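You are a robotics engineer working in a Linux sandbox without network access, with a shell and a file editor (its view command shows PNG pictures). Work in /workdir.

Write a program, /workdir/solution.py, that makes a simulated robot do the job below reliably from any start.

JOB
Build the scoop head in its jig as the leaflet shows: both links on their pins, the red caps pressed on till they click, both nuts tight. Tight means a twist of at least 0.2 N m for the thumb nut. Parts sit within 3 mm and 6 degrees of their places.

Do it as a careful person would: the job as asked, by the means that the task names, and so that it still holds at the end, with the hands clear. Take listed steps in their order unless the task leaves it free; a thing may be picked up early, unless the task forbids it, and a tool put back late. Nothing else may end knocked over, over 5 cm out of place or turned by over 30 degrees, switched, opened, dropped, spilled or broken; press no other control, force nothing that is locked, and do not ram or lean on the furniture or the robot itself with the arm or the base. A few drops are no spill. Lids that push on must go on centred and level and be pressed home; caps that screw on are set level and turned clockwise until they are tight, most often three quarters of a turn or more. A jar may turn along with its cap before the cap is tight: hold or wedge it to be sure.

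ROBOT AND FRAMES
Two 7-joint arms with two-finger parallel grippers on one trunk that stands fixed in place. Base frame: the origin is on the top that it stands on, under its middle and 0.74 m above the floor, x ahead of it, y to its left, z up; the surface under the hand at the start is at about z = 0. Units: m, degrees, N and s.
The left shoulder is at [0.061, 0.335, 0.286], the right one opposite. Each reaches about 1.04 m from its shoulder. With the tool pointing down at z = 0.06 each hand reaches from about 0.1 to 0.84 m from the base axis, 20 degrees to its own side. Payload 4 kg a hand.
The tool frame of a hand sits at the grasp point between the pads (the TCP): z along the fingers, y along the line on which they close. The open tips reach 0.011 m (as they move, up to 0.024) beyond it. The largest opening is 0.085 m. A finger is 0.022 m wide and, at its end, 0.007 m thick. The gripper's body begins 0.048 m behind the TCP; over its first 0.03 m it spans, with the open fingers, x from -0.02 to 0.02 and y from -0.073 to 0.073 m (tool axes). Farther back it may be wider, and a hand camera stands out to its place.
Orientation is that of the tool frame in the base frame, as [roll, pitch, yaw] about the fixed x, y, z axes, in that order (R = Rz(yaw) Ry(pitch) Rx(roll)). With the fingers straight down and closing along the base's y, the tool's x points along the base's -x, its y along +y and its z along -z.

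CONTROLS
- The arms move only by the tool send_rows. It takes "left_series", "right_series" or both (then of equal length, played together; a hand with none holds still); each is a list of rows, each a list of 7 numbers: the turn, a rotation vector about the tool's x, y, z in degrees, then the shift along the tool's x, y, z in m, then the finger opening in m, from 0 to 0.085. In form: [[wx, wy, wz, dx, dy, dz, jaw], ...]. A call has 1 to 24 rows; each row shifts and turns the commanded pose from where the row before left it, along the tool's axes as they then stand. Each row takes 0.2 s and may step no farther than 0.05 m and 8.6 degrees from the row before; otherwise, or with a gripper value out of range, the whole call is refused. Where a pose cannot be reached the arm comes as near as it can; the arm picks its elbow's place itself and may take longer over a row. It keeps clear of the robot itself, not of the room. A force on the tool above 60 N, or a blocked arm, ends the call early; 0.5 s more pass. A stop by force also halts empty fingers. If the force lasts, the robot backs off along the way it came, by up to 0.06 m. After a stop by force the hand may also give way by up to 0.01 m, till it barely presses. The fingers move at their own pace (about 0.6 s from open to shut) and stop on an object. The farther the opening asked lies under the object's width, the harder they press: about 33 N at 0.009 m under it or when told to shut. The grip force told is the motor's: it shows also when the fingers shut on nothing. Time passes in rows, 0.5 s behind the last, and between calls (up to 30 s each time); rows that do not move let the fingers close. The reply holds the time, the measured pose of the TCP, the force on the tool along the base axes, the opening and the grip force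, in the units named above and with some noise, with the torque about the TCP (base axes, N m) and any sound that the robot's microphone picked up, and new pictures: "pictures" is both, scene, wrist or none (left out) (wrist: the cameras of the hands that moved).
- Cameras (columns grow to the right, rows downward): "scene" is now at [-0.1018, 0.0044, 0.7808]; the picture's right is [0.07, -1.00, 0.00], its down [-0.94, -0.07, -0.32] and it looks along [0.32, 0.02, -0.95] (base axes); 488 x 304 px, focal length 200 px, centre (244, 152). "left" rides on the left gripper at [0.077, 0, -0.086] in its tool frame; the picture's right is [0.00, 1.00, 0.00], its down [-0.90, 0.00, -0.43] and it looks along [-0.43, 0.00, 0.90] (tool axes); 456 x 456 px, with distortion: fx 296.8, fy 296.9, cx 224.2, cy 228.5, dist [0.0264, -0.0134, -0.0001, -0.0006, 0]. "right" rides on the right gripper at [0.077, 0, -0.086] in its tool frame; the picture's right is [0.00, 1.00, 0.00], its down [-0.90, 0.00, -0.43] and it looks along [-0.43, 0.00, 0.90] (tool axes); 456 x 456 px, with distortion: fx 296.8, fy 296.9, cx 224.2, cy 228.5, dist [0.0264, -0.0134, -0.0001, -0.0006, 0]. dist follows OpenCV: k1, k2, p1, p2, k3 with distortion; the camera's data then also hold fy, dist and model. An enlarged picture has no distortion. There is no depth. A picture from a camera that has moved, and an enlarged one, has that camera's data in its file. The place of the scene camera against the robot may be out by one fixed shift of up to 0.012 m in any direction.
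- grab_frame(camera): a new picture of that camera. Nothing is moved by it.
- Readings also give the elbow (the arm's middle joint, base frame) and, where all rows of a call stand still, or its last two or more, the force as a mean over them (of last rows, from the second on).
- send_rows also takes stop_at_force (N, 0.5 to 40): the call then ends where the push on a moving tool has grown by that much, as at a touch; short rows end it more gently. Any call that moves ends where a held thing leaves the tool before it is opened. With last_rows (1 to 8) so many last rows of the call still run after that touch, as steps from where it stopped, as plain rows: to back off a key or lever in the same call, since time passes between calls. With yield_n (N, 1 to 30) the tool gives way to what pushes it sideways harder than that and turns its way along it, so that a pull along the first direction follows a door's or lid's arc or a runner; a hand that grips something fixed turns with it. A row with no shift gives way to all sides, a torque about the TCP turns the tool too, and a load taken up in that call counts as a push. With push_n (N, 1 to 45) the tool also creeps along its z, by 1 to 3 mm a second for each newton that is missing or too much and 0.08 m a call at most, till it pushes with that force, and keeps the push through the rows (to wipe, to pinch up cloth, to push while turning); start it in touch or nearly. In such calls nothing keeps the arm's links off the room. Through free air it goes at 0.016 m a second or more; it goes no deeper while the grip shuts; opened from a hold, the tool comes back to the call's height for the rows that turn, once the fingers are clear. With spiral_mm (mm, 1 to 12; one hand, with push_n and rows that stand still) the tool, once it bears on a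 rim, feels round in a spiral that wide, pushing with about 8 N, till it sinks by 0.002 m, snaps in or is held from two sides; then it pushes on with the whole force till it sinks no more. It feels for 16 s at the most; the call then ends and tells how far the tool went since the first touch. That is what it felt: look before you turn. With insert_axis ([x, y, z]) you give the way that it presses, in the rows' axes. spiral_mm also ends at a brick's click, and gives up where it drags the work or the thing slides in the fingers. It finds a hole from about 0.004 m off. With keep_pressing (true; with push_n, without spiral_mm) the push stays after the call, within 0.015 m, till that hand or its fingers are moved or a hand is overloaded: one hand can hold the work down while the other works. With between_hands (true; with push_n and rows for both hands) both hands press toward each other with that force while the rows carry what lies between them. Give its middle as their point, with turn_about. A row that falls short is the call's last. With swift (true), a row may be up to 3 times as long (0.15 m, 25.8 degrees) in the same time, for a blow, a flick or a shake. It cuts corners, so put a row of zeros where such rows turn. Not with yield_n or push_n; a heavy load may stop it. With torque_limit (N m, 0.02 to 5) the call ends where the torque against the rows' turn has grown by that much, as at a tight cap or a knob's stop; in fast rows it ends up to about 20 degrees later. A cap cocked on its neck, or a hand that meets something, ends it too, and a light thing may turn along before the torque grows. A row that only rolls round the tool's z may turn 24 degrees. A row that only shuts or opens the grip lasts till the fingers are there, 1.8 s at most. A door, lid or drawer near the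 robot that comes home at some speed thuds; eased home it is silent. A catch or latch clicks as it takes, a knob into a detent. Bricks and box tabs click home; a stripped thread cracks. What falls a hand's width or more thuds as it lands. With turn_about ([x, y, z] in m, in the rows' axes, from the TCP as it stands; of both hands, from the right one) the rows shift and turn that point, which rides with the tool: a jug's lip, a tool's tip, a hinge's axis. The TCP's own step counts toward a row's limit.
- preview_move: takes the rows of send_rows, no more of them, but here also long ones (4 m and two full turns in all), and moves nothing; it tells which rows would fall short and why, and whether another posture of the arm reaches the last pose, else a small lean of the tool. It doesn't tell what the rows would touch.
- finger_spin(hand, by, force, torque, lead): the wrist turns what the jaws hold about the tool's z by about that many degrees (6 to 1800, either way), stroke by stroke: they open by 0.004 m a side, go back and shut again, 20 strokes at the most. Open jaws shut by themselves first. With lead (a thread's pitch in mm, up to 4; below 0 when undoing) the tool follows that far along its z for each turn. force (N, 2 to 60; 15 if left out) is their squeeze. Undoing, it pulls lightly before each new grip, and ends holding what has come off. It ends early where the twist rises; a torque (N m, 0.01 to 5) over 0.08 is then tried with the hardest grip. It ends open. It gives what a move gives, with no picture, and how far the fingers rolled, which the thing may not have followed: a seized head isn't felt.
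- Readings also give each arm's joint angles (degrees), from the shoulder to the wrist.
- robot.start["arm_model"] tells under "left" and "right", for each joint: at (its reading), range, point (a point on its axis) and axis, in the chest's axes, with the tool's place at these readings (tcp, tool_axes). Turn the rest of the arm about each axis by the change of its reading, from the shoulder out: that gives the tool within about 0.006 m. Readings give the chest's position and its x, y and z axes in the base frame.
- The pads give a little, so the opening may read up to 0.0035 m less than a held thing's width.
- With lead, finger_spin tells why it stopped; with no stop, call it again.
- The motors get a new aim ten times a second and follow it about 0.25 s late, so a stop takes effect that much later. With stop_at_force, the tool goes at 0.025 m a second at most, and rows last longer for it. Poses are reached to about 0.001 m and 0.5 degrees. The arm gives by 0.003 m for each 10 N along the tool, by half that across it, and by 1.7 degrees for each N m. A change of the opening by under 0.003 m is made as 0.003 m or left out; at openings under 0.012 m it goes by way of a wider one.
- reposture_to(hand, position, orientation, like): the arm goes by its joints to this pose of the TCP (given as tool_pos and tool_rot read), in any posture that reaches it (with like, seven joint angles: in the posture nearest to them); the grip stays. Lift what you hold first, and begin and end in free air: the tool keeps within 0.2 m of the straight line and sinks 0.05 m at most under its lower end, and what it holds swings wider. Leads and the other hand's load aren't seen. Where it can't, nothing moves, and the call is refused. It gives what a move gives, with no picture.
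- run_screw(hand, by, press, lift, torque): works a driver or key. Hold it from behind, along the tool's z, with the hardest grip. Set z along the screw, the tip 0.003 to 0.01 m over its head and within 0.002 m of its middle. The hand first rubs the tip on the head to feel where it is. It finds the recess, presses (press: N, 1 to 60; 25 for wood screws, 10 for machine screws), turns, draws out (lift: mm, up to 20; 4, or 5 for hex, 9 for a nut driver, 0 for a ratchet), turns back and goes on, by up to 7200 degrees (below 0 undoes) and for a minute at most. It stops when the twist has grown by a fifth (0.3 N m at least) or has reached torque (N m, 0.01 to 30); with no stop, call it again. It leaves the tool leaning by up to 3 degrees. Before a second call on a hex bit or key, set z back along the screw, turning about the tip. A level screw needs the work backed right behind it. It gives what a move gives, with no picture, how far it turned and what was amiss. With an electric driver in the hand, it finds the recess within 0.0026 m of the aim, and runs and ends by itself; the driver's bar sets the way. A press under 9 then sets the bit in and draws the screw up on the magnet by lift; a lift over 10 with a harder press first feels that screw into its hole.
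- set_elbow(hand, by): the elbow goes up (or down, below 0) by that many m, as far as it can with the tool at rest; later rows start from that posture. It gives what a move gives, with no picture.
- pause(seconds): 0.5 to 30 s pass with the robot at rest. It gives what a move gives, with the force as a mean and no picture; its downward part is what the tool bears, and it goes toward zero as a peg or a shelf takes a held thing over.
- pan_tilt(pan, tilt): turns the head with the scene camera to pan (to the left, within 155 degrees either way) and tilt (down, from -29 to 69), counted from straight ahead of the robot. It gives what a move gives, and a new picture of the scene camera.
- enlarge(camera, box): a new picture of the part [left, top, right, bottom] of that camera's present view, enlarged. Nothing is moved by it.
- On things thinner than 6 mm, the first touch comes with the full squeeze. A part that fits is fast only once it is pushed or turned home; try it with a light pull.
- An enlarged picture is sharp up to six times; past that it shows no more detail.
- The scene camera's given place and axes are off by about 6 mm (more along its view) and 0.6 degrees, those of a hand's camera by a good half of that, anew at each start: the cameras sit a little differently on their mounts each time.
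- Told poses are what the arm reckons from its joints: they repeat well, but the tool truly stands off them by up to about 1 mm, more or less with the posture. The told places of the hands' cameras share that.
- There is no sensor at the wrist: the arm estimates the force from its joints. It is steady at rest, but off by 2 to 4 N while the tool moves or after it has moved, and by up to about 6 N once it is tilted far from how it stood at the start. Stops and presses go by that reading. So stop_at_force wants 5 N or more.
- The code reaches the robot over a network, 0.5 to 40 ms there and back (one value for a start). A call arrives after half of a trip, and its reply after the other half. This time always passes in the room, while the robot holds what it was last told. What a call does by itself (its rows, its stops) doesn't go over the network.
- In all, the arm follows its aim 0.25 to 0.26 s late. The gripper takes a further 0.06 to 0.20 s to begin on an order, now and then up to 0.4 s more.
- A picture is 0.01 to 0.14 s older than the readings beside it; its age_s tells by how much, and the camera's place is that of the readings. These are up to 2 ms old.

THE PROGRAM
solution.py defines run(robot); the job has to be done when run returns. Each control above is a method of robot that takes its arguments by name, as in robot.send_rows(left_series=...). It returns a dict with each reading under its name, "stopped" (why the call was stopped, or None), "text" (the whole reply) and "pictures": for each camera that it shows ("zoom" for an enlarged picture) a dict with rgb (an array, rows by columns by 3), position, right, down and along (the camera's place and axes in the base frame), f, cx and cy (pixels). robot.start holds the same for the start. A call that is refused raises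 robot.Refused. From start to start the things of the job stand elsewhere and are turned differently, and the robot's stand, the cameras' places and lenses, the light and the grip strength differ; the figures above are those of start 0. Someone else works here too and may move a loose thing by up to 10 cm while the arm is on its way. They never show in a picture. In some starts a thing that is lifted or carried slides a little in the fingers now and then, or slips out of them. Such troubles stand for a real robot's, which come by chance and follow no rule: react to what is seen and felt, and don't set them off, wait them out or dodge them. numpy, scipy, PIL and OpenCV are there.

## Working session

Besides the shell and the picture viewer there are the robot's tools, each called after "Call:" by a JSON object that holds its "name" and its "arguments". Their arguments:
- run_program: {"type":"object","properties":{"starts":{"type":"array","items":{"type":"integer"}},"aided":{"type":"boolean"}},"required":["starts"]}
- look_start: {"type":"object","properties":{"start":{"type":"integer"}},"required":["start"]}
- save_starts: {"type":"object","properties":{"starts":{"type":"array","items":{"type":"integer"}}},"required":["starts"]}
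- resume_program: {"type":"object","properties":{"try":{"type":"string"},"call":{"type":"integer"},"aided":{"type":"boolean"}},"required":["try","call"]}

Start 0 reads:
time: 0.0
left_tool_pos: [0.3977, 0.4983, 0.3344]
left_tool_rot: [179.9, 0.0, 180.0]
left_force: [0.0, 0.0, 0.0]
left_torque: [0.0, 0.0, 0.0]
left_width: 0.0851
left_gripper_force: 0.0
left_joint angles: [14.3, 11.4, 50.6, 92.5, -8.8, 80.4, -142.8]
left_elbow: [0.147, 0.316, 0.6969]
right_tool_pos: [0.3757, 0.0098, 0.3715]
right_tool_rot: [-180.0, 0.0, -180.0]
right_force: [0.0, 0.0, 0.0]
right_torque: [0.0, 0.0, 0.0]
right_width: 0.0851
right_gripper_force: 0.1
right_joint angles: [47.3, 20.8, 0.6, 68.9, -0.2, 90.3, 133.3]
right_elbow: [0.165, -0.2238, 0.679]
chest position: [-0.0, -0.0001, 0.2858]
chest axes: [[1.0, -0.0004, 0.0], [0.0004, 1.0, 0.0], [0.0, 0.0, 1.0]]
head pan, tilt: [4.3, 71.2]
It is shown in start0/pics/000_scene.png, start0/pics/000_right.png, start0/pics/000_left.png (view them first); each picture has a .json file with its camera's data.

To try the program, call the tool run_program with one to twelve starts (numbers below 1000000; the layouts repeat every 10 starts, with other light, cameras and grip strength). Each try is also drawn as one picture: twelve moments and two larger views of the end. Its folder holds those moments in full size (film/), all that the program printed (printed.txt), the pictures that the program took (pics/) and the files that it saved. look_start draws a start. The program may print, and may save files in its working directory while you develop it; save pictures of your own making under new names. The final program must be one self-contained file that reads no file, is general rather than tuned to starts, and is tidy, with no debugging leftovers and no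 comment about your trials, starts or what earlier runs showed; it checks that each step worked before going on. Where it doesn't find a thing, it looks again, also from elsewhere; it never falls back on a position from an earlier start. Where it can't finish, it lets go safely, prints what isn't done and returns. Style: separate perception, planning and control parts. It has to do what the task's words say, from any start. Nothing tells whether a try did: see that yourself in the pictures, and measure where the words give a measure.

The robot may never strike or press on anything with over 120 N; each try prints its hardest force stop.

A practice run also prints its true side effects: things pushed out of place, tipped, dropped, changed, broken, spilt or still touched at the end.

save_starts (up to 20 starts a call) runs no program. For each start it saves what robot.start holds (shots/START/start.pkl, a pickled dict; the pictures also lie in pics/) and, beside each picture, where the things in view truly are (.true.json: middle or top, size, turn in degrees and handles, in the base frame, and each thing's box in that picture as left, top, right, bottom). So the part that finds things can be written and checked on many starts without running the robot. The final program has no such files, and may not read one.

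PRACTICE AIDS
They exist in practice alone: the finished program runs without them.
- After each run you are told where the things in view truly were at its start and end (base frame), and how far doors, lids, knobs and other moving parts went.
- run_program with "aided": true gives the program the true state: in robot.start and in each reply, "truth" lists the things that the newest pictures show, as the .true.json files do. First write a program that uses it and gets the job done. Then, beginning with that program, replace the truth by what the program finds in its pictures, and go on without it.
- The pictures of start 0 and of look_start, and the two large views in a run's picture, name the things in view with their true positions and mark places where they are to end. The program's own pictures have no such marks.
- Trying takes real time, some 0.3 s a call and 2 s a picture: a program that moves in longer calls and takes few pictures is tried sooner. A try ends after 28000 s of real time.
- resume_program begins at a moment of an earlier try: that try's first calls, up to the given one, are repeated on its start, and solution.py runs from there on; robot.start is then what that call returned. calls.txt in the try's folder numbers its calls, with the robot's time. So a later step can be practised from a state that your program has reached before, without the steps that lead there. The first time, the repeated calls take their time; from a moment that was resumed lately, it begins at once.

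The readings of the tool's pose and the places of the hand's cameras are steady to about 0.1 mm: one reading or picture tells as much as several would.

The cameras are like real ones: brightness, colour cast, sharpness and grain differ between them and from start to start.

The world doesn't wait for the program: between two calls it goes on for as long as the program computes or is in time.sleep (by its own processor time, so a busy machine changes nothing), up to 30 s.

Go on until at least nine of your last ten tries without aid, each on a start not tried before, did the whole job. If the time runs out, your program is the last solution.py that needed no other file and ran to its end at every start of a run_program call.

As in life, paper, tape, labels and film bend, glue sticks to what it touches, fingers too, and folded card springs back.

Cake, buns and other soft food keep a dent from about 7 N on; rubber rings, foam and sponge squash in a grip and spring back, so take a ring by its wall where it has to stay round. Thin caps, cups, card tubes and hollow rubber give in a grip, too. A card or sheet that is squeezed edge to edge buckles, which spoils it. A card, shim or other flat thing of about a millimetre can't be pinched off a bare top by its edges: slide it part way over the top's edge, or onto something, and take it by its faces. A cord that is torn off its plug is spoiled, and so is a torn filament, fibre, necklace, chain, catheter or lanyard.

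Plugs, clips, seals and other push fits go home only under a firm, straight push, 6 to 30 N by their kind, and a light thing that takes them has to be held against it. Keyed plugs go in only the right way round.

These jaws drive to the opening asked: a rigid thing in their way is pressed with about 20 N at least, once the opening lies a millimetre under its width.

```bash
cd /workdir; ls -laR . | head -50; cat start0/pics/*.json; nproc; free -g
```

```text
.:
total 16
drwxr-xr-x  4 agent agent 4096 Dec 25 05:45 .
drwxr-xr-x 22 root  root  4096 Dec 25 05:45 ..
drwxr-xr-x  2 agent agent 4096 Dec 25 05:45 pics
drwxr-xr-x  3 agent agent 4096 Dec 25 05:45 start0

./pics:
total 8
drwxr-xr-x 2 agent agent 4096 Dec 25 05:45 .
drwxr-xr-x 4 agent agent 4096 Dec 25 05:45 ..

./start0:
total 12
drwxr-xr-x 3 agent agent 4096 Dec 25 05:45 .
drwxr-xr-x 4 agent agent 4096 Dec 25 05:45 ..
drwxr-xr-x 2 agent agent 4096 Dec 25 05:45 pics

./start0/pics:
total 780
drwxr-xr-x 2 agent agent   4096 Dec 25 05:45 .
drwxr-xr-x 3 agent agent   4096 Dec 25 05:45 ..
-rw-r--r-- 1 agent agent    273 Jan  1  1970 000_left.json
-rw-r--r-- 1 agent agent 285389 Jan  1  1970 000_left.png
-rw-r--r-- 1 agent agent    273 Jan  1  1970 000_right.json
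-rw-r--r-- 1 agent agent 281775 Jan  1  1970 000_right.png
-rw-r--r-- 1 agent agent    198 Jan  1  1970 000_scene.json
-rw-r--r-- 1 agent agent 206318 Jan  1  1970 000_scene.png
{"position": [0.3202, 0.4986, 0.4216], "right": [0.0014, 1.0, 0.0007], "down": [0.9025, -0.0016, 0.4307], "along": [0.4307, -0.0, -0.9025], "f": 296.8, "cx": 224.2, "cy": 228.5, "fy": 296.9, "dist": [0.0264, -0.0134, -0.0001, -0.0006, 0], "model": "radial", "age_s": 0.039}{"position": [0.2995, 0.0102, 0.457], "right": [0.0014, 1.0, 0.0004], "down": [0.902, -0.0014, 0.4318], "along": [0.4318, -0.0002, -0.902], "f": 296.8, "cx": 224.2, "cy": 228.5, "fy": 296.9, "dist": [0.0264, -0.0134, -0.0001, -0.0006, 0], "model": "radial", "age_s": 0.019}{"position": [-0.1018, 0.0044, 0.7808], "right": [0.0748, -0.9972, 0.0], "down": [-0.944, -0.0708, -0.3223], "along": [0.3214, 0.0241, -0.9466], "f": 200.1, "cx": 244.0, "cy": 152.0, "age_s": 0.041}2
               total        used        free      shared  buff/cache   available
Mem:               3           0           3           0           0           3
Swap:              0           0           0
```

View /workdir/start0/pics/000_scene.png

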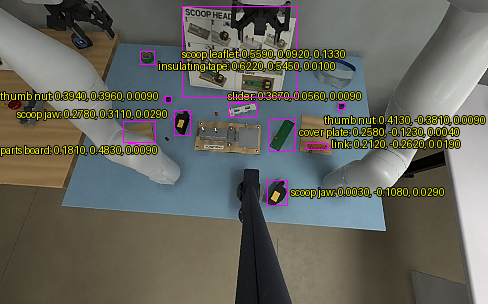

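View /workdir/start0/pics/000_right.png

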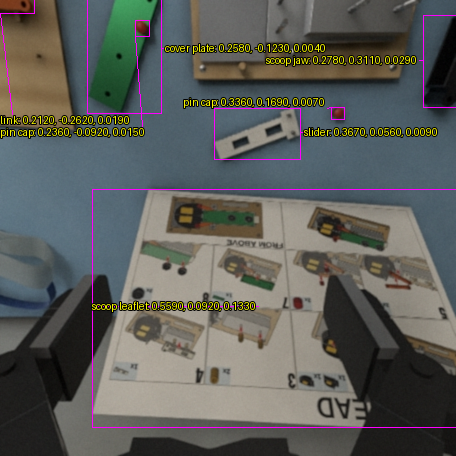

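View /workdir/start0/pics/000_left.png

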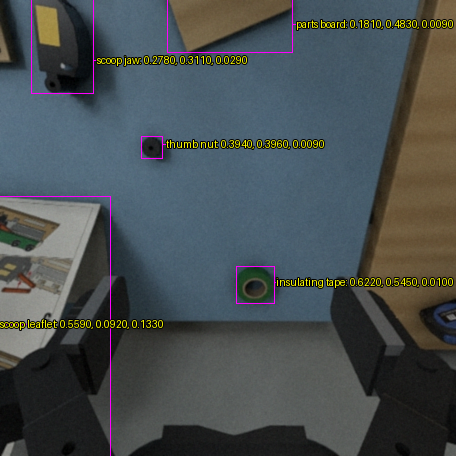

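Call:
{"name": "save_starts", "arguments": {"starts": [0,1,2,3,4,5,6,7,8,9]}}

```text
shots/0: start.pkl, pics/000_scene.true.json, pics/000_right.true.json, pics/000_left.true.json
shots/1: start.pkl, pics/000_scene.true.json, pics/000_right.true.json, pics/000_left.true.json
shots/2: start.pkl, pics/000_scene.true.json, pics/000_right.true.json, pics/000_left.true.json
shots/3: start.pkl, pics/000_scene.true.json, pics/000_right.true.json, pics/000_left.true.json
shots/4: start.pkl, pics/000_scene.true.json, pics/000_right.true.json, pics/000_left.true.json
shots/5: start.pkl, pics/000_scene.true.json, pics/000_right.true.json, pics/000_left.true.json
shots/6: start.pkl, pics/000_scene.true.json, pics/000_right.true.json, pics/000_left.true.json
shots/7: start.pkl, pics/000_scene.true.json, pics/000_right.true.json, pics/000_left.true.json
shots/8: start.pkl, pics/000_scene.true.json, pics/000_right.true.json, pics/000_left.true.json
shots/9: start.pkl, pics/000_scene.true.json, pics/000_right.true.json, pics/000_left.true.json
```

Call:
{"name": "look_start", "arguments": {"start": 1}}

```text
time: 0.0
left_tool_pos: [0.5425, 0.0294, 0.3015]
left_tool_rot: [180.0, 0.0, 180.0]
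left_force: [0.0, 0.0, 0.0]
left_torque: [0.0, 0.0, 0.0]
left_width: 0.0853
left_gripper_force: 0.0
left_joint angles: [23.9, 38.5, -17.8, 54.2, 11.0, 88.7, 141.6]
left_elbow: [0.3, 0.23, 0.6168]
right_tool_pos: [0.2182, -0.6372, 0.3646]
right_tool_rot: [-180.0, 0.0, -180.0]
right_force: [0.0, 0.0, 0.0]
right_torque: [0.0, 0.0, 0.0]
right_width: 0.0853
right_gripper_force: 0.1
right_joint angles: [-42.8, 4.1, 22.1, 91.8, -1.6, 84.3, -115.0]
right_elbow: [0.0799, -0.3558, 0.705]
chest position: [0.0, 0.0001, 0.2858]
chest axes: [[1.0, 0.0, 0.0], [0.0, 1.0, 0.0], [0.0, 0.0, 1.0]]
head pan, tilt: [-15.8, 66.1]
pictures: runs/002_start1/pics/000_scene.png, runs/002_start1/pics/000_right.png, runs/002_start1/pics/000_left.png
```

```bash
cd /workdir; ls -R shots/0; cat shots/0/pics/000_scene.true.json; python3 -c "
import pickle
s=pickle.load(open('shots/0/start.pkl','rb'))
for k,v in s.items():
    if k!='pictures': print(k,':',v)
for k,v in s['pictures'].items(): print(k,{a:(b if a!='rgb' else b.shape) for a,b in v.items()})
"; python3 -c "import cv2,scipy,numpy,PIL,sys;print(cv2.__version__,scipy.__version__,numpy.__version__,PIL.__version__,sys.version)"; pip list 2>/dev/null
```

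```text
shots/0:
pics
start.pkl

shots/0/pics:
000_left.json
000_left.png
000_left.true.json
000_right.json
000_right.png
000_right.true.json
000_scene.json
000_scene.png
000_scene.true.json
{"time_s": 0.0, "things": [{"name": "scoop jaw", "centre": [0.278, 0.311, 0.029], "size": [0.046, 0.101, 0.058], "yaw": -98.0, "tilt": 0, "foot_top_z": [0.0, 0.058], "box": [174, 110, 190, 135]}, {"name": "scoop jaw", "centre": [0.003, -0.108, 0.029], "size": [0.046, 0.101, 0.058], "yaw": -117.0, "tilt": 0, "foot_top_z": [0.0, 0.058], "box": [267, 180, 287, 205]}, {"name": "link", "centre": [0.212, -0.262, 0.019], "size": [0.084, 0.013, 0.008], "yaw": -94.0, "tilt": 0, "foot_top_z": [0.015, 0.023], "box": [306, 143, 327, 149]}, {"name": "slider", "centre": [0.367, 0.056, 0.009], "size": [0.038, 0.12, 0.018], "yaw": -160.0, "tilt": 0, "foot_top_z": [0.0, 0.018], "box": [228, 103, 256, 117]}, {"name": "cover plate", "centre": [0.258, -0.123, 0.004], "size": [0.046, 0.148, 0.008], "yaw": -117.0, "tilt": 0, "foot_top_z": [0.0, 0.008], "box": [269, 119, 295, 151]}, {"name": "pin cap", "centre": [0.336, 0.169, 0.007], "size": [0.014, 0.014, 0.014], "yaw": -156.0, "tilt": 0, "foot_top_z": [0.0, 0.015]}, {"name": "thumb nut", "centre": [0.394, 0.396, 0.009], "size": [0.027, 0.027, 0.018], "yaw": -18.0, "tilt": 0, "foot_top_z": [0.0, 0.018], "box": [165, 96, 171, 102]}, {"name": "pin cap", "centre": [0.236, -0.092, 0.015], "size": [0.014, 0.014, 0.014], "yaw": 13.0, "tilt": 0, "foot_top_z": [0.008, 0.023]}, {"name": "thumb nut", "centre": [0.413, -0.381, 0.009], "size": [0.027, 0.027, 0.018], "yaw": -111.0, "tilt": 0, "foot_top_z": [0.0, 0.018], "box": [338, 103, 345, 109]}, {"name": "scoop leaflet", "centre": [0.559, 0.092, 0.133], "size": [0.42, 0.193, 0.265], "yaw": -94.0, "tilt": 0, "foot_top_z":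 [0.0, 0.265], "box": [182, 6, 296, 97]}, {"name": "parts board", "centre": [0.181, 0.483, 0.009], "size": [0.13, 0.17, 0.017], "yaw": -70.0, "tilt": 0, "foot_top_z": [0.0, 0.017], "box": [123, 121, 155, 142]}, {"name": "insulating tape", "centre": [0.622, 0.545, 0.01], "size": [0.062, 0.062, 0.019], "yaw": -90.0, "tilt": 0, "foot_top_z": [0.0, 0.019], "box": [140, 51, 154, 64]}]}stopped : None
text : time: 0.0
left_tool_pos: [0.3977, 0.4983, 0.3344]
left_tool_rot: [179.9, 0.0, 180.0]
left_force: [0.0, 0.0, 0.0]
left_torque: [0.0, 0.0, 0.0]
left_width: 0.0851
left_gripper_force: 0.0
left_joint angles: [14.3, 11.4, 50.6, 92.5, -8.8, 80.4, -142.8]
left_elbow: [0.147, 0.316, 0.6969]
right_tool_pos: [0.3757, 0.0098, 0.3715]
right_tool_rot: [-180.0, 0.0, -180.0]
right_force: [0.0, 0.0, 0.0]
right_torque: [0.0, 0.0, 0.0]
right_width: 0.0851
right_gripper_force: 0.1
right_joint angles: [47.3, 20.8, 0.6, 68.9, -0.2, 90.3, 133.3]
right_elbow: [0.165, -0.2238, 0.679]
chest position: [-0.0, -0.0001, 0.2858]
chest axes: [[1.0, -0.0004, 0.0], [0.0004, 1.0, 0.0], [0.0, 0.0, 1.0]]
head pan, tilt: [4.3, 71.2]
time : 0.0
left_tool_pos : [0.3977, 0.4983, 0.3344]
left_tool_rot : [179.9, 0.0, 180.0]
left_force : [0.0, 0.0, 0.0]
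left_torque : [0.0, 0.0, 0.0]
left_width : 0.0851
left_gripper_force : 0.0
left_joint angles : [14.3, 11.4, 50.6, 92.5, -8.8, 80.4, -142.8]
left_elbow : [0.147, 0.316, 0.6969]
right_tool_pos : [0.3757, 0.0098, 0.3715]
right_tool_rot : [-180.0, 0.0, -180.0]
right_force : [0.0, 0.0, 0.0]
right_torque : [0.0, 0.0, 0.0]
right_width : 0.0851
right_gripper_force : 0.1
right_joint angles : [47.3, 20.8, 0.6, 68.9, -0.2, 90.3, 133.3]
right_elbow : [0.165, -0.2238, 0.679]
chest position : [-0.0, -0.0001, 0.2858]
chest axes : [[1.0, -0.0004, 0.0], [0.0004, 1.0, 0.0], [0.0, 0.0, 1.0]]
head pan, tilt : [4.3, 71.2]
arm_model : {'left': {'at': [14.32, 11.38, 50.63, 92.46, -8.84, 80.36, -142.76], 'range': [[-175.0, 175.0], [-126.0, 126.0], [-175.0, 175.0], [2.0, 145.0], [-175.0, 175.0], [-117.0, 117.0], [-175.0, 175.0]], 'point': [[0.06, 0.33, -0.1283], [0.0613, 0.3352, 0.0], [0.1031, 0.3311, 0.2063], [0.1471, 0.3157, 0.4115], [0.3143, 0.435, 0.3757], [0.3975, 0.4981, 0.358], [0.3975, 0.4981, 0.1905]], 'axis': [[0.0, 0.0, -1.0], [0.2473, 0.9689, 0.0], [0.1912, -0.0488, 0.9803], [-0.5775, 0.802, 0.1526], [0.7848, 0.5968, -0.1672], [-0.6052, 0.7961, 0.0011], [-0.0005, 0.001, -1.0]], 'slides': [False, False, False, False, False, False, False], 'tcp': [0.3975, 0.4983, 0.0485], 'tool_axes': [[-1.0, -0.0001, 0.0005], [-0.0001, 1.0, 0.001], [-0.0005, 0.001, -1.0]]}, 'right': {'at': [47.35, 20.76, 0.65, 68.93, -0.23, 90.25, 133.26], 'range': [[-175.0, 175.0], [-126.0, 126.0], [-175.0, 175.0], [2.0, 145.0], [-175.0, 175.0], [-117.0, 117.0], [-175.0, 175.0]], 'point': [[0.06, -0.33, -0.1283], [0.064, -0.3336, 0.0], [0.1192, -0.2831, 0.1968], [0.165, -0.2239, 0.3935], [0.3032, -0.0677, 0.3946], [0.3757, 0.0095, 0.3952], [0.3757, 0.0098, 0.2277]], 'axis': [[0.0, 0.0, 1.0], [-0.7355, 0.6775, 0.0], [-0.2401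, -0.2607, -0.9351], [-0.7283, 0.6853, -0.004], [-0.6853, -0.7283, -0.0055], [-0.7283, 0.6853, 0.0], [-0.0008, -0.0008, 1.0]], 'slides': [False, False, False, False, False, False, False], 'tcp': [0.3758, 0.0099, 0.0857], 'tool_axes': [[-1.0, -0.0001, -0.0008], [-0.0001, 1.0, 0.0008], [0.0008, 0.0008, -1.0]]}}
scene {'position': array([-0.1018,  0.0044,  0.7808]), 'right': array([ 0.0748, -0.9972,  0.    ]), 'down': array([-0.944 , -0.0708, -0.3223]), 'along': array([ 0.3214,  0.0241, -0.9466]), 'f': 200.1, 'cx': 244.0, 'cy': 152.0, 'age_s': 0.041, 'rgb': (304, 488, 3)}
right {'position': array([0.2995, 0.0102, 0.457 ]), 'right': array([1.4e-03, 1.0e+00, 4.0e-04]), 'down': array([ 0.902 , -0.0014,  0.4318]), 'along': array([ 4.318e-01, -2.000e-04, -9.020e-01]), 'f': 296.8, 'cx': 224.2, 'cy': 228.5, 'fy': 296.9, 'dist': array([ 0.0264, -0.0134, -0.0001, -0.0006,  0.    ]), 'model': 'radial', 'age_s': 0.019, 'rgb': (456, 456, 3)}
left {'position': array([0.3202, 0.4986, 0.4216]), 'right': array([1.4e-03, 1.0e+00, 7.0e-04]), 'down': array([ 0.9025, -0.0016,  0.4307]), 'along': array([ 0.4307, -0.    , -0.9025]), 'f': 296.8, 'cx': 224.2, 'cy': 228.5, 'fy': 296.9, 'dist': array([ 0.0264, -0.0134, -0.0001, -0.0006,  0.    ]), 'model': 'radial', 'age_s': 0.039, 'rgb': (456, 456, 3)}
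4.12.0 1.16.1 2.3.5 12.3.0 3.13.15 (main, Aug  5 2026, 12:25:43) [GCC 15.3.0]
```

View /workdir/runs/002_start1/pics/000_scene.png

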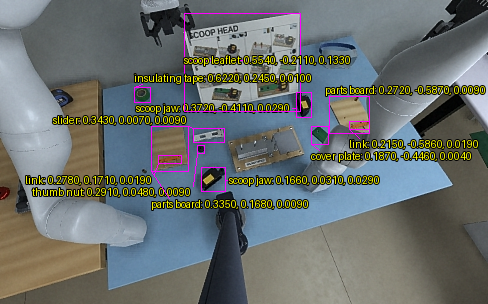

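```bash
cd /workdir; cat > solution.py <<'EOF'
import numpy as np
def run(robot):
    print([k for k in dir(robot) if not k.startswith('_')])
    print(robot.start.get('truth'))
    r=robot.reposture_to(hand='right',position=[0.25,-0.3,0.35],orientation=[180,0,180])
    print(r['text'])
    r=robot.enlarge(camera='scene',box=[178,0,300,100]); print(r['text'])
    r=robot.pan_tilt(pan=8,tilt=50); print(r['text'])
    r=robot.enlarge(camera='scene',box=[180,70,260,130]); print(r['text'])
    r=robot.enlarge(camera='scene',box=[240,70,320,130]); 
    r=robot.enlarge(camera='scene',box=[180,120,260,180]); 
    r=robot.enlarge(camera='scene',box=[240,120,320,180]); 
    r=robot.reposture_to(hand='right',position=[0.30,0.07,0.15],orientation=[180,0,180])
    r=robot.grab_frame(camera='right'); print(r['text']); print(r.get('truth'))
    r=robot.enlarge(camera='right',box=[0,0,456,456]); print(r['text'])
    print({k:v for k,v in r['pictures']['zoom'].items() if k!='rgb'}, r['pictures']['zoom']['rgb'].shape)
EOF
```

```text
(no output)
```

Call:
{"name": "run_program", "arguments": {"starts": [0], "aided": true}}

```text
start 0: the program ran to its end; ended at 8 s after 10 calls; force stops 0; side effects: none; picture: runs/003_start0/film.png
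truly, at the start (base frame, m): scoop jaw middle [0.278, 0.311, 0.029], turned -98.0 degrees; scoop jaw middle [0.003, -0.108, 0.029], turned -117.0 degrees; link middle [0.212, -0.262, 0.019], turned -94.0 degrees; slider middle [0.367, 0.056, 0.009], turned -160.0 degrees; cover plate middle [0.258, -0.123, 0.004], turned -117.0 degrees; pin cap middle [0.336, 0.169, 0.007], turned -156.0 degrees; thumb nut middle [0.394, 0.396, 0.009], turned -18.0 degrees; pin cap middle [0.236, -0.092, 0.015], turned 13.0 degrees; thumb nut middle [0.413, -0.381, 0.009], turned -111.0 degrees; scoop leaflet middle [0.559, 0.092, 0.133], turned -94.0 degrees; parts board middle [0.181, 0.483, 0.009], turned -70.0 degrees; insulating tape middle [0.622, 0.545, 0.01], turned -90.0 degrees
truly, at the end (base frame, m): scoop jaw middle [0.278, 0.311, 0.029], turned -98.0 degrees; scoop jaw middle [0.003, -0.108, 0.029], turned -117.0 degrees; link middle [0.212, -0.262, 0.019], turned -94.0 degrees; slider middle [0.367, 0.056, 0.009], turned -160.0 degrees; cover plate middle [0.258, -0.123, 0.004], turned -117.0 degrees; pin cap middle [0.336, 0.169, 0.007], turned -156.0 degrees; thumb nut middle [0.394, 0.396, 0.009], turned -18.0 degrees; pin cap middle [0.236, -0.092, 0.015], turned 13.0 degrees; thumb nut middle [0.413, -0.381, 0.009], turned -111.0 degrees; scoop leaflet middle [0.559, 0.092, 0.133], turned -94.0 degrees; parts board middle [0.269, -0.265, 0.009], turned -94.0 degrees; parts board middle [0.181, 0.483, 0.009], turned -70.0 degrees; insulating tape middle [0.622, 0.545, 0.01], turned -90.0 degrees
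, 0.7]
right_torque: [0.1, -0.11, 0.25]
right_width: 0.0851
right_gripper_force: 0.0
right_joint angles: [82.5, -29.5, 39.4, 113.0, 18.2, 90.7, 133.1]
right_elbow: [0.0401, -0.5329, 0.6541]
chest position: [-0.0, -0.0001, 0.2858]
chest axes: [[1.0, 0.0, 0.0], [0.0, 1.0, 0.0], [0.0, 0.0, 1.0]]
head pan, tilt: [8.1, 50.1]
5.07 times; it has an f, cx and cy of its own
taken
[{'name': 'scoop jaw', 'centre': [0.278, 0.311, 0.029], 'size': [0.046, 0.101, 0.058], 'yaw': -98.0, 'tilt': 0, 'foot_top_z': [0.0, 0.058]}, {'name': 'scoop jaw', 'centre': [0.003, -0.108, 0.029], 'size': [0.046, 0.101, 0.058], 'yaw': -117.0, 'tilt': 0, 'foot_top_z': [0.0, 0.058]}, {'name': 'link', 'centre': [0.212, -0.262, 0.019], 'size': [0.084, 0.013, 0.008], 'yaw': -94.0, 'tilt': 0, 'foot_top_z': [0.015, 0.023]}, {'name': 'slider', 'centre': [0.367, 0.056, 0.009], 'size': [0.038, 0.12, 0.018], 'yaw': -160.0, 'tilt': 0, 'foot_top_z': [0.0, 0.018]}, {'name': 'cover plate', 'centre': [0.258, -0.123, 0.004], 'size': [0.046, 0.148, 0.008], 'yaw': -117.0, 'tilt': 0, 'foot_top_z': [0.0, 0.008]}, {'name': 'pin cap', 'centre': [0.336, 0.169, 0.007], 'size': [0.014, 0.014, 0.014], 'yaw': -156.0, 'tilt': 0, 'foot_top_z': [0.0, 0.015]}, {'name': 'thumb nut', 'centre': [0.394, 0.396, 0.009], 'size': [0.027, 0.027, 0.018], 'yaw': -18.0, 'tilt': 0, 'foot_top_z': [0.0, 0.018]}, {'name': 'pin cap', 'centre': [0.236, -0.092, 0.015], 'size': [0.014, 0.014, 0.014], 'yaw': 13.0, 'tilt': 0, 'foot_top_z': [0.008, 0.023]}, {'name': 'thumb nut', 'centre': [0.413, -0.381, 0.009], 'size': [0.027, 0.027, 0.018], 'yaw': -111.0, 'tilt': 0, 'foot_top_z': [0.0, 0.018]}, {'name': 'scoop leaflet', 'centre': [0.559, 0.092, 0.133], 'size': [0.42, 0.193, 0.265], 'yaw': -94.0, 'tilt': 0, 'foot_top_z': [0.0, 0.265]}, {'name': 'parts board',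 'centre': [0.269, -0.265, 0.009], 'size': [0.13, 0.17, 0.017], 'yaw': -94.0, 'tilt': 0, 'foot_top_z': [0.0, 0.017]}, {'name': 'parts board', 'centre': [0.181, 0.483, 0.009], 'size': [0.13, 0.17, 0.017], 'yaw': -70.0, 'tilt': 0, 'foot_top_z': [0.0, 0.017]}, {'name': 'insulating tape', 'centre': [0.622, 0.545, 0.01], 'size': [0.062, 0.062, 0.019], 'yaw': -90.0, 'tilt': 0, 'foot_top_z': [0.0, 0.019]}]
1.01 times; it has an f, cx and cy of its own
{'position': array([0.2243, 0.0713, 0.2353]), 'right': array([ 0.0044,  1.    , -0.0016]), 'down': array([ 0.9017, -0.0033,  0.4324]), 'along': array([ 0.4324, -0.0034, -0.9017]), 'f': 300.0, 'cx': 223.8, 'cy': 228.3, 'age_s': 0.047} (456, 456, 3)
```

```bash
cd /workdir; ls -R runs/003_start0; cat runs/003_start0/calls.txt; head -30 runs/003_start0/printed.txt | cut -c1-300; python3 -c "
from PIL import Image
import glob
for f in sorted(glob.glob('runs/003_start0/pics/*.png')): print(f, Image.open(f).size)"
```

```text
runs/003_start0:
calls.txt
film
film.png
pics
printed.txt
solution.py

runs/003_start0/film:
00_0s.png
01_0s.png
02_0s.png
03_4s.png
04_4s.png
05_4s.png
06_4s.png
07_4s.png
08_4s.png
09_8s.png
10_8s.png
11_8s.png

runs/003_start0/pics:
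000_left.json
000_left.png
000_right.json
000_right.png
000_scene.json
000_scene.png
002_zoom.json
002_zoom.png
003_scene.json
003_scene.png
004_zoom.json
004_zoom.png
005_zoom.json
005_zoom.png
006_zoom.json
006_zoom.png
007_zoom.json
007_zoom.png
009_right.json
009_right.png
010_zoom.json
010_zoom.png
1 3.0 s reposture_to
2 3.0 s enlarge
3 4.3 s pan_tilt
4 4.3 s enlarge
5 4.3 s enlarge
6 4.4 s enlarge
7 4.4 s enlarge
8 7.8 s reposture_to
9 7.8 s grab_frame
10 7.9 s enlarge
['Refused', 'start']
[{'name': 'scoop jaw', 'centre': [0.278, 0.311, 0.029], 'size': [0.046, 0.101, 0.058], 'yaw': -98.0, 'tilt': 0, 'foot_top_z': [0.0, 0.058]}, {'name': 'scoop jaw', 'centre': [0.003, -0.108, 0.029], 'size': [0.046, 0.101, 0.058], 'yaw': -117.0, 'tilt': 0, 'foot_top_z': [0.0, 0.058]}, {'name': 'link', 
time: 3.0
left_tool_pos: [0.3975, 0.4984, 0.3344]
left_tool_rot: [179.9, 0.0, 180.0]
left_force: [0.0, 0.0, 0.0]
left_torque: [0.01, -0.01, 0.0]
left_width: 0.0851
left_gripper_force: 0.0
left_joint angles: [14.3, 11.4, 50.6, 92.5, -8.8, 80.4, -142.7]
left_elbow: [0.147, 0.316, 0.6969]
right_tool_pos: [0.2501, -0.3, 0.3498]
right_tool_rot: [179.9, -0.2, 179.9]
right_force: [-0.5, 0.2, 0.7]
right_torque: [0.09, -0.12, 0.25]
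right_width: 0.0851
right_gripper_force: 0.1
right_joint angles: [82.5, -29.6, 39.5, 113.0, 18.1, 90.7, 133.2]
right_elbow: [0.0401, -0.5329, 0.6541]
chest position: [-0.0, -0.0001, 0.2858]
chest axes: [[1.0, 0.0, 0.0], [0.0, 1.0, 0.0], [0.0, 0.0, 1.0]]
head pan, tilt: [4.3, 71.2]
3.04 times; it has an f, cx and cy of its own
time: 4.3
left_tool_pos: [0.3975, 0.4984, 0.3344]
left_tool_rot: [179.9, 0.0, 180.0]
left_force: [0.0, 0.0, 0.0]
left_torque: [0.0, -0.01, 0.0]
left_width: 0.0851
left_gripper_force: 0.1
runs/003_start0/pics/000_left.png (456, 456)
runs/003_start0/pics/000_right.png (456, 456)
runs/003_start0/pics/000_scene.png (488, 304)
runs/003_start0/pics/002_zoom.png (488, 304)
runs/003_start0/pics/003_scene.png (488, 304)
runs/003_start0/pics/004_zoom.png (488, 304)
runs/003_start0/pics/005_zoom.png (488, 304)
runs/003_start0/pics/006_zoom.png (488, 304)
runs/003_start0/pics/007_zoom.png (488, 304)
runs/003_start0/pics/009_right.png (456, 456)
runs/003_start0/pics/010_zoom.png (456, 456)
```

View /workdir/runs/003_start0/film.png

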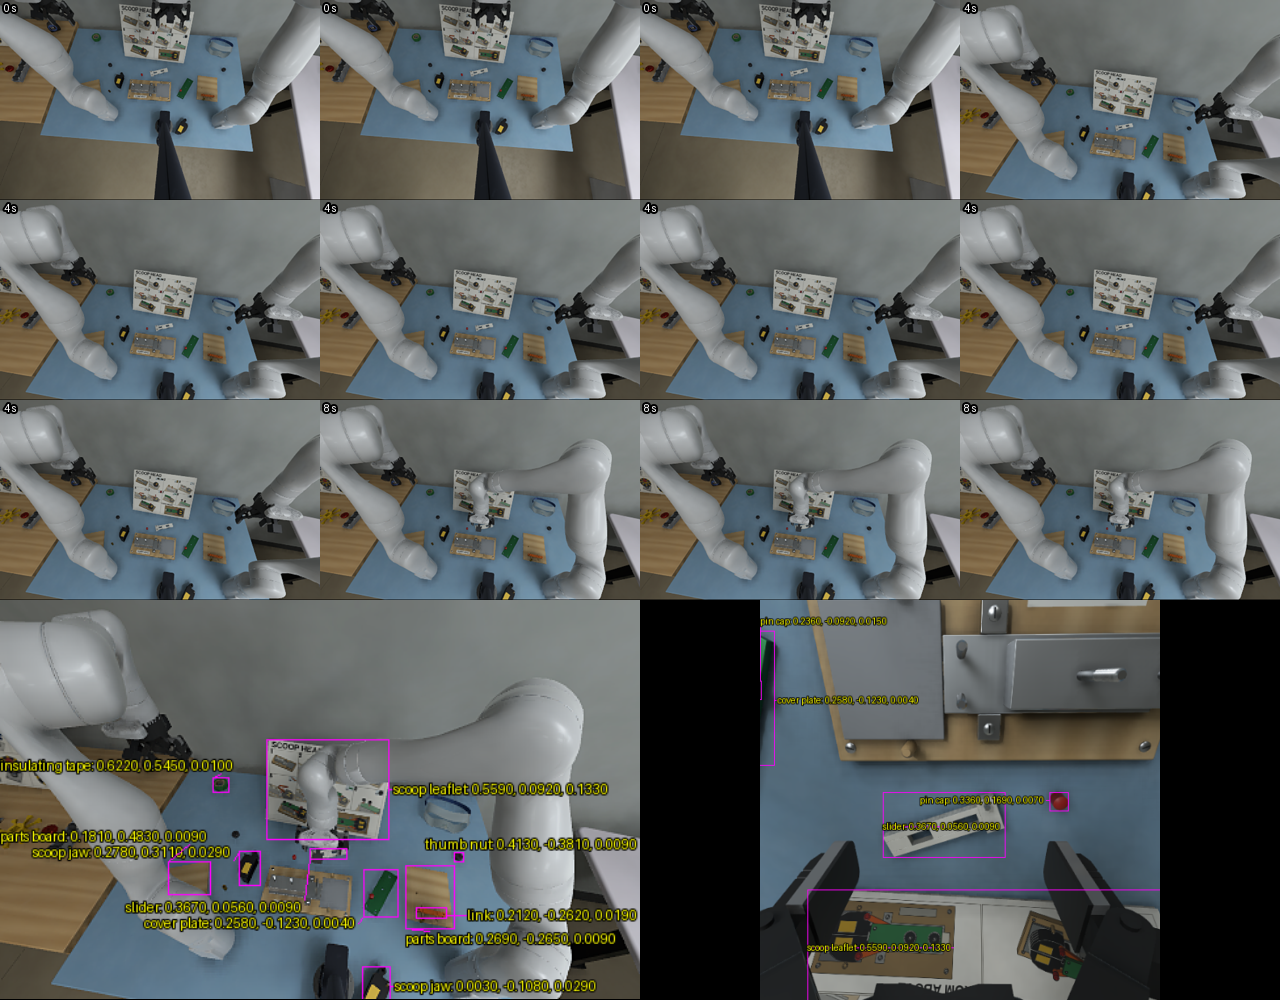

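```bash
cd /workdir; python3 -c "
from PIL import Image
ims=[Image.open(f'runs/003_start0/pics/00{i}_zoom.png') for i in (4,5,6,7)]
W=Image.new('RGB',(976,608))
for k,i in enumerate(ims): W.paste(i,((k%2)*488,(k//2)*304))
W.resize((1464,912),Image.LANCZOS).save('pics/a.png')"
```

```text
(no output)
```

View /workdir/pics/a.png

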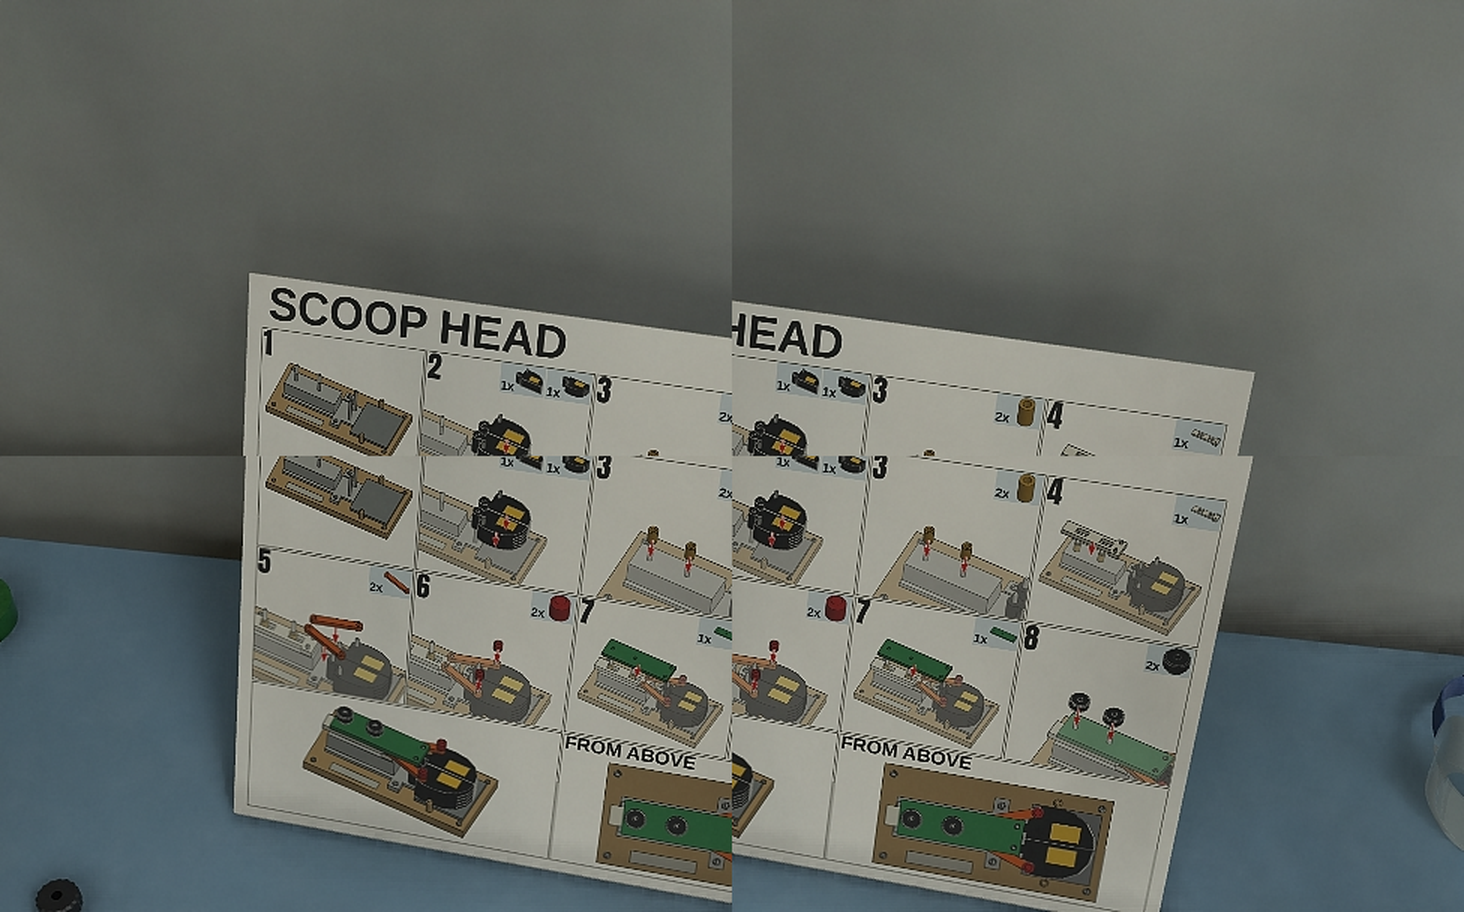

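```bash
cd /workdir; mkdir -p dev; cat > dev/base.py <<'EOF'
import numpy as np, cv2, math, pickle
from scipy.spatial.transform import Rotation as Rot
CAMP=np.array([0.077,0,-0.086]); CAMZ=np.array([-0.431,0,0.902])
def down(yaw):
    return Rot.from_euler('xyz',[180,0,yaw],degrees=True).as_matrix()
def rpy(R): return Rot.from_matrix(R).as_euler('xyz',degrees=True).tolist()
def look(robot,hand,target,dist,R):
    p=np.array(target)-R@(CAMP+CAMZ*dist)
    r=robot.reposture_to(hand=hand,position=p.tolist(),orientation=rpy(R))
    return r
def ry(a): return Rot.from_euler('y',a,degrees=True).as_matrix()
def rz(a): return Rot.from_euler('z',a,degrees=True).as_matrix()
def rx(a): return Rot.from_euler('x',a,degrees=True).as_matrix()
EOF
cat dev/base.py > solution.py; cat >> solution.py <<'EOF'
def run(robot):
    # leaflet
    c=np.array([0.559,0.092,0.133]); Z=rz(-4)
    R=Z@ry(-28)@down(180)
    up=Z@np.array([0.588,0,0.809]); lf=Z@np.array([0,1,0])
    for u in (0.085,0.0):
      for l in (0.10,-0.10):
        try:
            look(robot,'right',c+up*u+lf*l,0.27,R)
        except robot.Refused as e:
            print(e); continue
        robot.enlarge(camera='right',box=[100,165,225,290])
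        robot.enlarge(camera='right',box=[225,165,350,290])
    for l in (0.10,-0.10):
        look(robot,'right',c+up*-0.09+lf*l,0.27,R)
        robot.enlarge(camera='right',box=[100,165,225,290])
        robot.enlarge(camera='right',box=[225,165,350,290])
        robot.enlarge(camera='right',box=[140,145,310,315])
EOF
```

```text
(no output)
```

Call:
{"name": "run_program", "arguments": {"starts": [0]}}

```text
start 0: the program ran to its end; ended at 14 s after 20 calls; force stops 0; side effects: none; picture: runs/004_start0/film.png
truly, at the start (base frame, m): scoop jaw middle [0.278, 0.311, 0.029], turned -98.0 degrees; scoop jaw middle [0.003, -0.108, 0.029], turned -117.0 degrees; link middle [0.212, -0.262, 0.019], turned -94.0 degrees; slider middle [0.367, 0.056, 0.009], turned -160.0 degrees; cover plate middle [0.258, -0.123, 0.004], turned -117.0 degrees; pin cap middle [0.336, 0.169, 0.007], turned -156.0 degrees; thumb nut middle [0.394, 0.396, 0.009], turned -18.0 degrees; pin cap middle [0.236, -0.092, 0.015], turned 13.0 degrees; thumb nut middle [0.413, -0.381, 0.009], turned -111.0 degrees; scoop leaflet middle [0.559, 0.092, 0.133], turned -94.0 degrees; parts board middle [0.181, 0.483, 0.009], turned -70.0 degrees; insulating tape middle [0.622, 0.545, 0.01], turned -90.0 degrees
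truly, at the end (base frame, m): scoop jaw middle [0.278, 0.311, 0.029], turned -98.0 degrees; scoop jaw middle [0.003, -0.108, 0.029], turned -117.0 degrees; link middle [0.212, -0.262, 0.019], turned -94.0 degrees; slider middle [0.367, 0.056, 0.009], turned -160.0 degrees; cover plate middle [0.258, -0.123, 0.004], turned -117.0 degrees; thumb nut middle [0.394, 0.396, 0.009], turned -18.0 degrees; thumb nut middle [0.413, -0.381, 0.009], turned -111.0 degrees; scoop leaflet middle [0.559, 0.092, 0.133], turned -94.0 degrees; parts board middle [0.269, -0.265, 0.009], turned -94.0 degrees; parts board middle [0.181, 0.483, 0.009], turned -70.0 degrees; insulating tape middle [0.622, 0.545, 0.01], turned -90.0 degrees; safety goggles middle [0.592, -0.365, 0.037], turned -105.0 degrees
```

```bash
cd /workdir; cat > dev/mont.py <<'EOF'
import sys,glob
from PIL import Image, ImageDraw
def mont(files,out,cols=3,rot=False,size=None,label=True):
    ims=[Image.open(f).convert('RGB') for f in files]
    if rot: ims=[i.rotate(180) for i in ims]
    if size: ims=[i.resize((size,int(size*i.size[1]/i.size[0])),Image.LANCZOS) for i in ims]
    w=max(i.size[0] for i in ims);h=max(i.size[1] for i in ims)
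    W=Image.new('RGB',(w*cols,h*((len(ims)+cols-1)//cols)))
    for k,i in enumerate(ims):
        if label: ImageDraw.Draw(i).text((3,3),files[k].split('/')[-1],fill=(255,255,0))
        W.paste(i,((k%cols)*w,(k//cols)*h))
    W.save(out)
if __name__=='__main__':
    import argparse
    p=argparse.ArgumentParser();p.add_argument('files',nargs='+');p.add_argument('-o',default='pics/a.png');p.add_argument('-c',type=int,default=3);p.add_argument('-r',action='store_true');p.add_argument('-s',type=int)
    a=p.parse_args();mont(a.files,a.o,a.c,a.r,a.s)
EOF
ls runs/004_start0/pics/*zoom.png; cd runs/004_start0/pics; python3 ../../../dev/mont.py 003_zoom.png 002_zoom.png 006_zoom.png 005_zoom.png 009_zoom.png 008_zoom.png 012_zoom.png 011_zoom.png -c 4 -r -o /workdir/pics/a.png;  python3 ../../../dev/mont.py 015_zoom.png 014_zoom.png 016_zoom.png 019_zoom.png 018_zoom.png 020_zoom.png -c 3 -r -o /workdir/pics/b.png
```

```text
runs/004_start0/pics/002_zoom.png
runs/004_start0/pics/003_zoom.png
runs/004_start0/pics/005_zoom.png
runs/004_start0/pics/006_zoom.png
runs/004_start0/pics/009_zoom.png
runs/004_start0/pics/010_zoom.png
runs/004_start0/pics/012_zoom.png
runs/004_start0/pics/013_zoom.png
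runs/004_start0/pics/015_zoom.png
runs/004_start0/pics/016_zoom.png
runs/004_start0/pics/017_zoom.png
runs/004_start0/pics/020_zoom.png
runs/004_start0/pics/021_zoom.png
runs/004_start0/pics/022_zoom.pngTraceback (most recent call last):
  File "/workdir/runs/004_start0/pics/../../../dev/mont.py", line 16, in <module>
    a=p.parse_args();mont(a.files,a.o,a.c,a.r,a.s)
                     ~~~~^^^^^^^^^^^^^^^^^^^^^^^^^
  File "/workdir/runs/004_start0/pics/../../../dev/mont.py", line 4, in mont
    ims=[Image.open(f).convert('RGB') for f in files]
         ~~~~~~~~~~^^^
    fp = builtins.open(filename, "rb")
FileNotFoundError: [Errno 2] No such file or directory: '008_zoom.png'
Traceback (most recent call last):
  File "/workdir/runs/004_start0/pics/../../../dev/mont.py", line 16, in <module>
    a=p.parse_args();mont(a.files,a.o,a.c,a.r,a.s)
                     ~~~~^^^^^^^^^^^^^^^^^^^^^^^^^
  File "/workdir/runs/004_start0/pics/../../../dev/mont.py", line 4, in mont
    ims=[Image.open(f).convert('RGB') for f in files]
         ~~~~~~~~~~^^^
FileNotFoundError: [Errno 2] No such file or directory: '014_zoom.png'
```

View /workdir/pics/a.png

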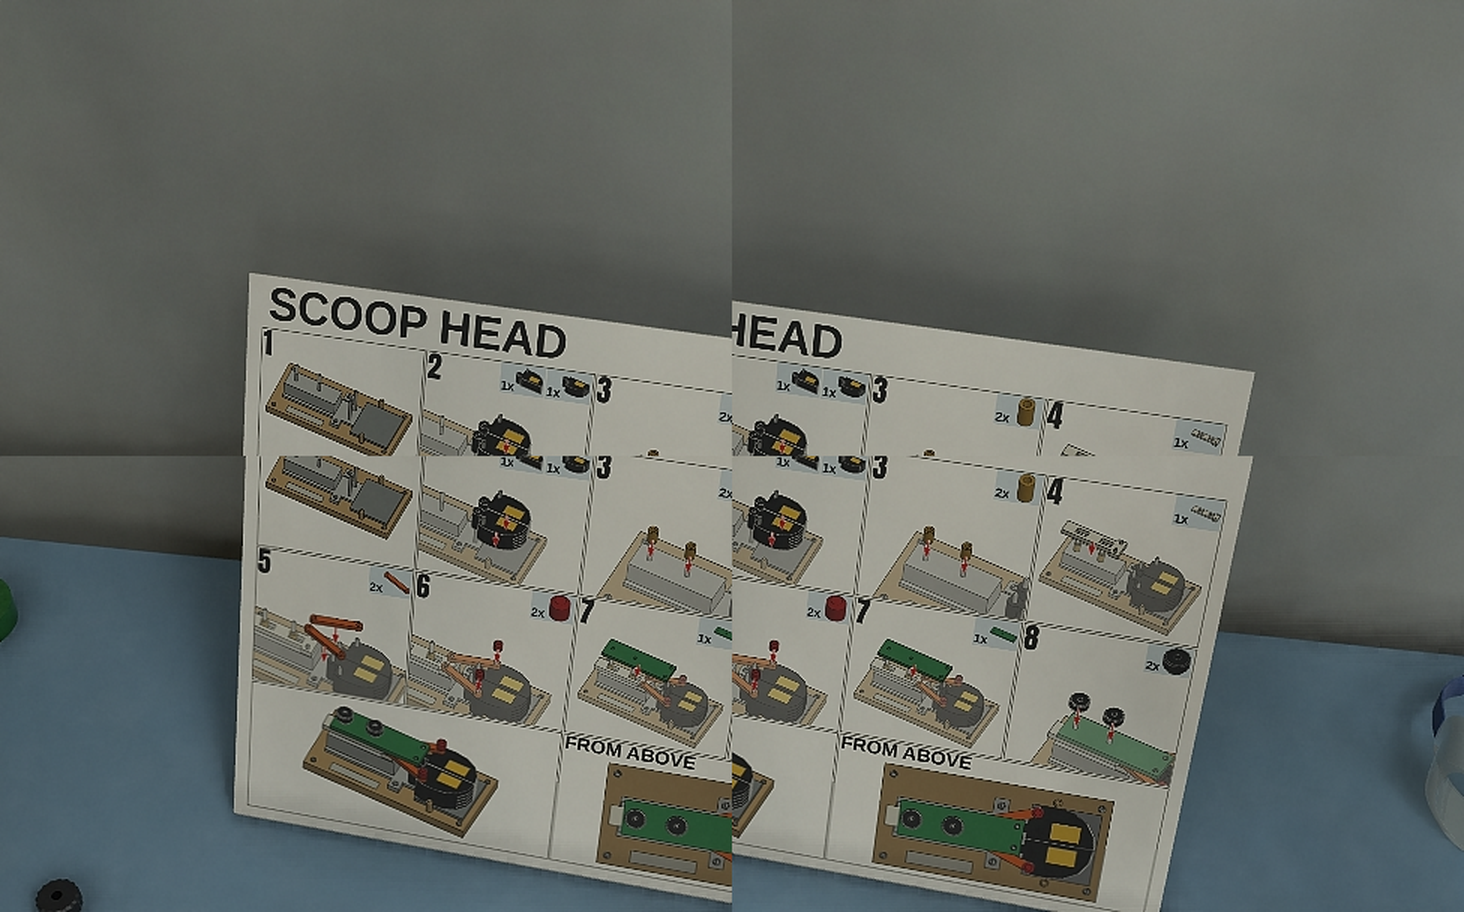

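View /workdir/pics/b.png

```text
The path /workdir/pics/b.png does not exist. Please provide a valid path.
```

```bash
cd /workdir; cat runs/004_start0/calls.txt; cd runs/004_start0/pics; python3 ../../../dev/mont.py 003_zoom.png 002_zoom.png 006_zoom.png 005_zoom.png 010_zoom.png 009_zoom.png 013_zoom.png 012_zoom.png -c 4 -r -o /workdir/pics/a.png;  python3 ../../../dev/mont.py 016_zoom.png 015_zoom.png 017_zoom.png 021_zoom.png 020_zoom.png 022_zoom.png -c 3 -r -o /workdir/pics/b.png
```

```text
1 2.0 s reposture_to
2 2.0 s enlarge
3 2.0 s enlarge
4 4.8 s reposture_to
5 4.8 s enlarge
6 4.8 s enlarge
7 6.8 s reposture_to
8 6.8 s enlarge
9 6.8 s enlarge
10 9.4 s reposture_to
11 9.4 s enlarge
12 9.4 s enlarge
13 11.4 s reposture_to
14 11.5 s enlarge
15 11.5 s enlarge
16 11.5 s enlarge
17 14.0 s reposture_to
18 14.1 s enlarge
19 14.1 s enlarge
20 14.2 s enlarge
```

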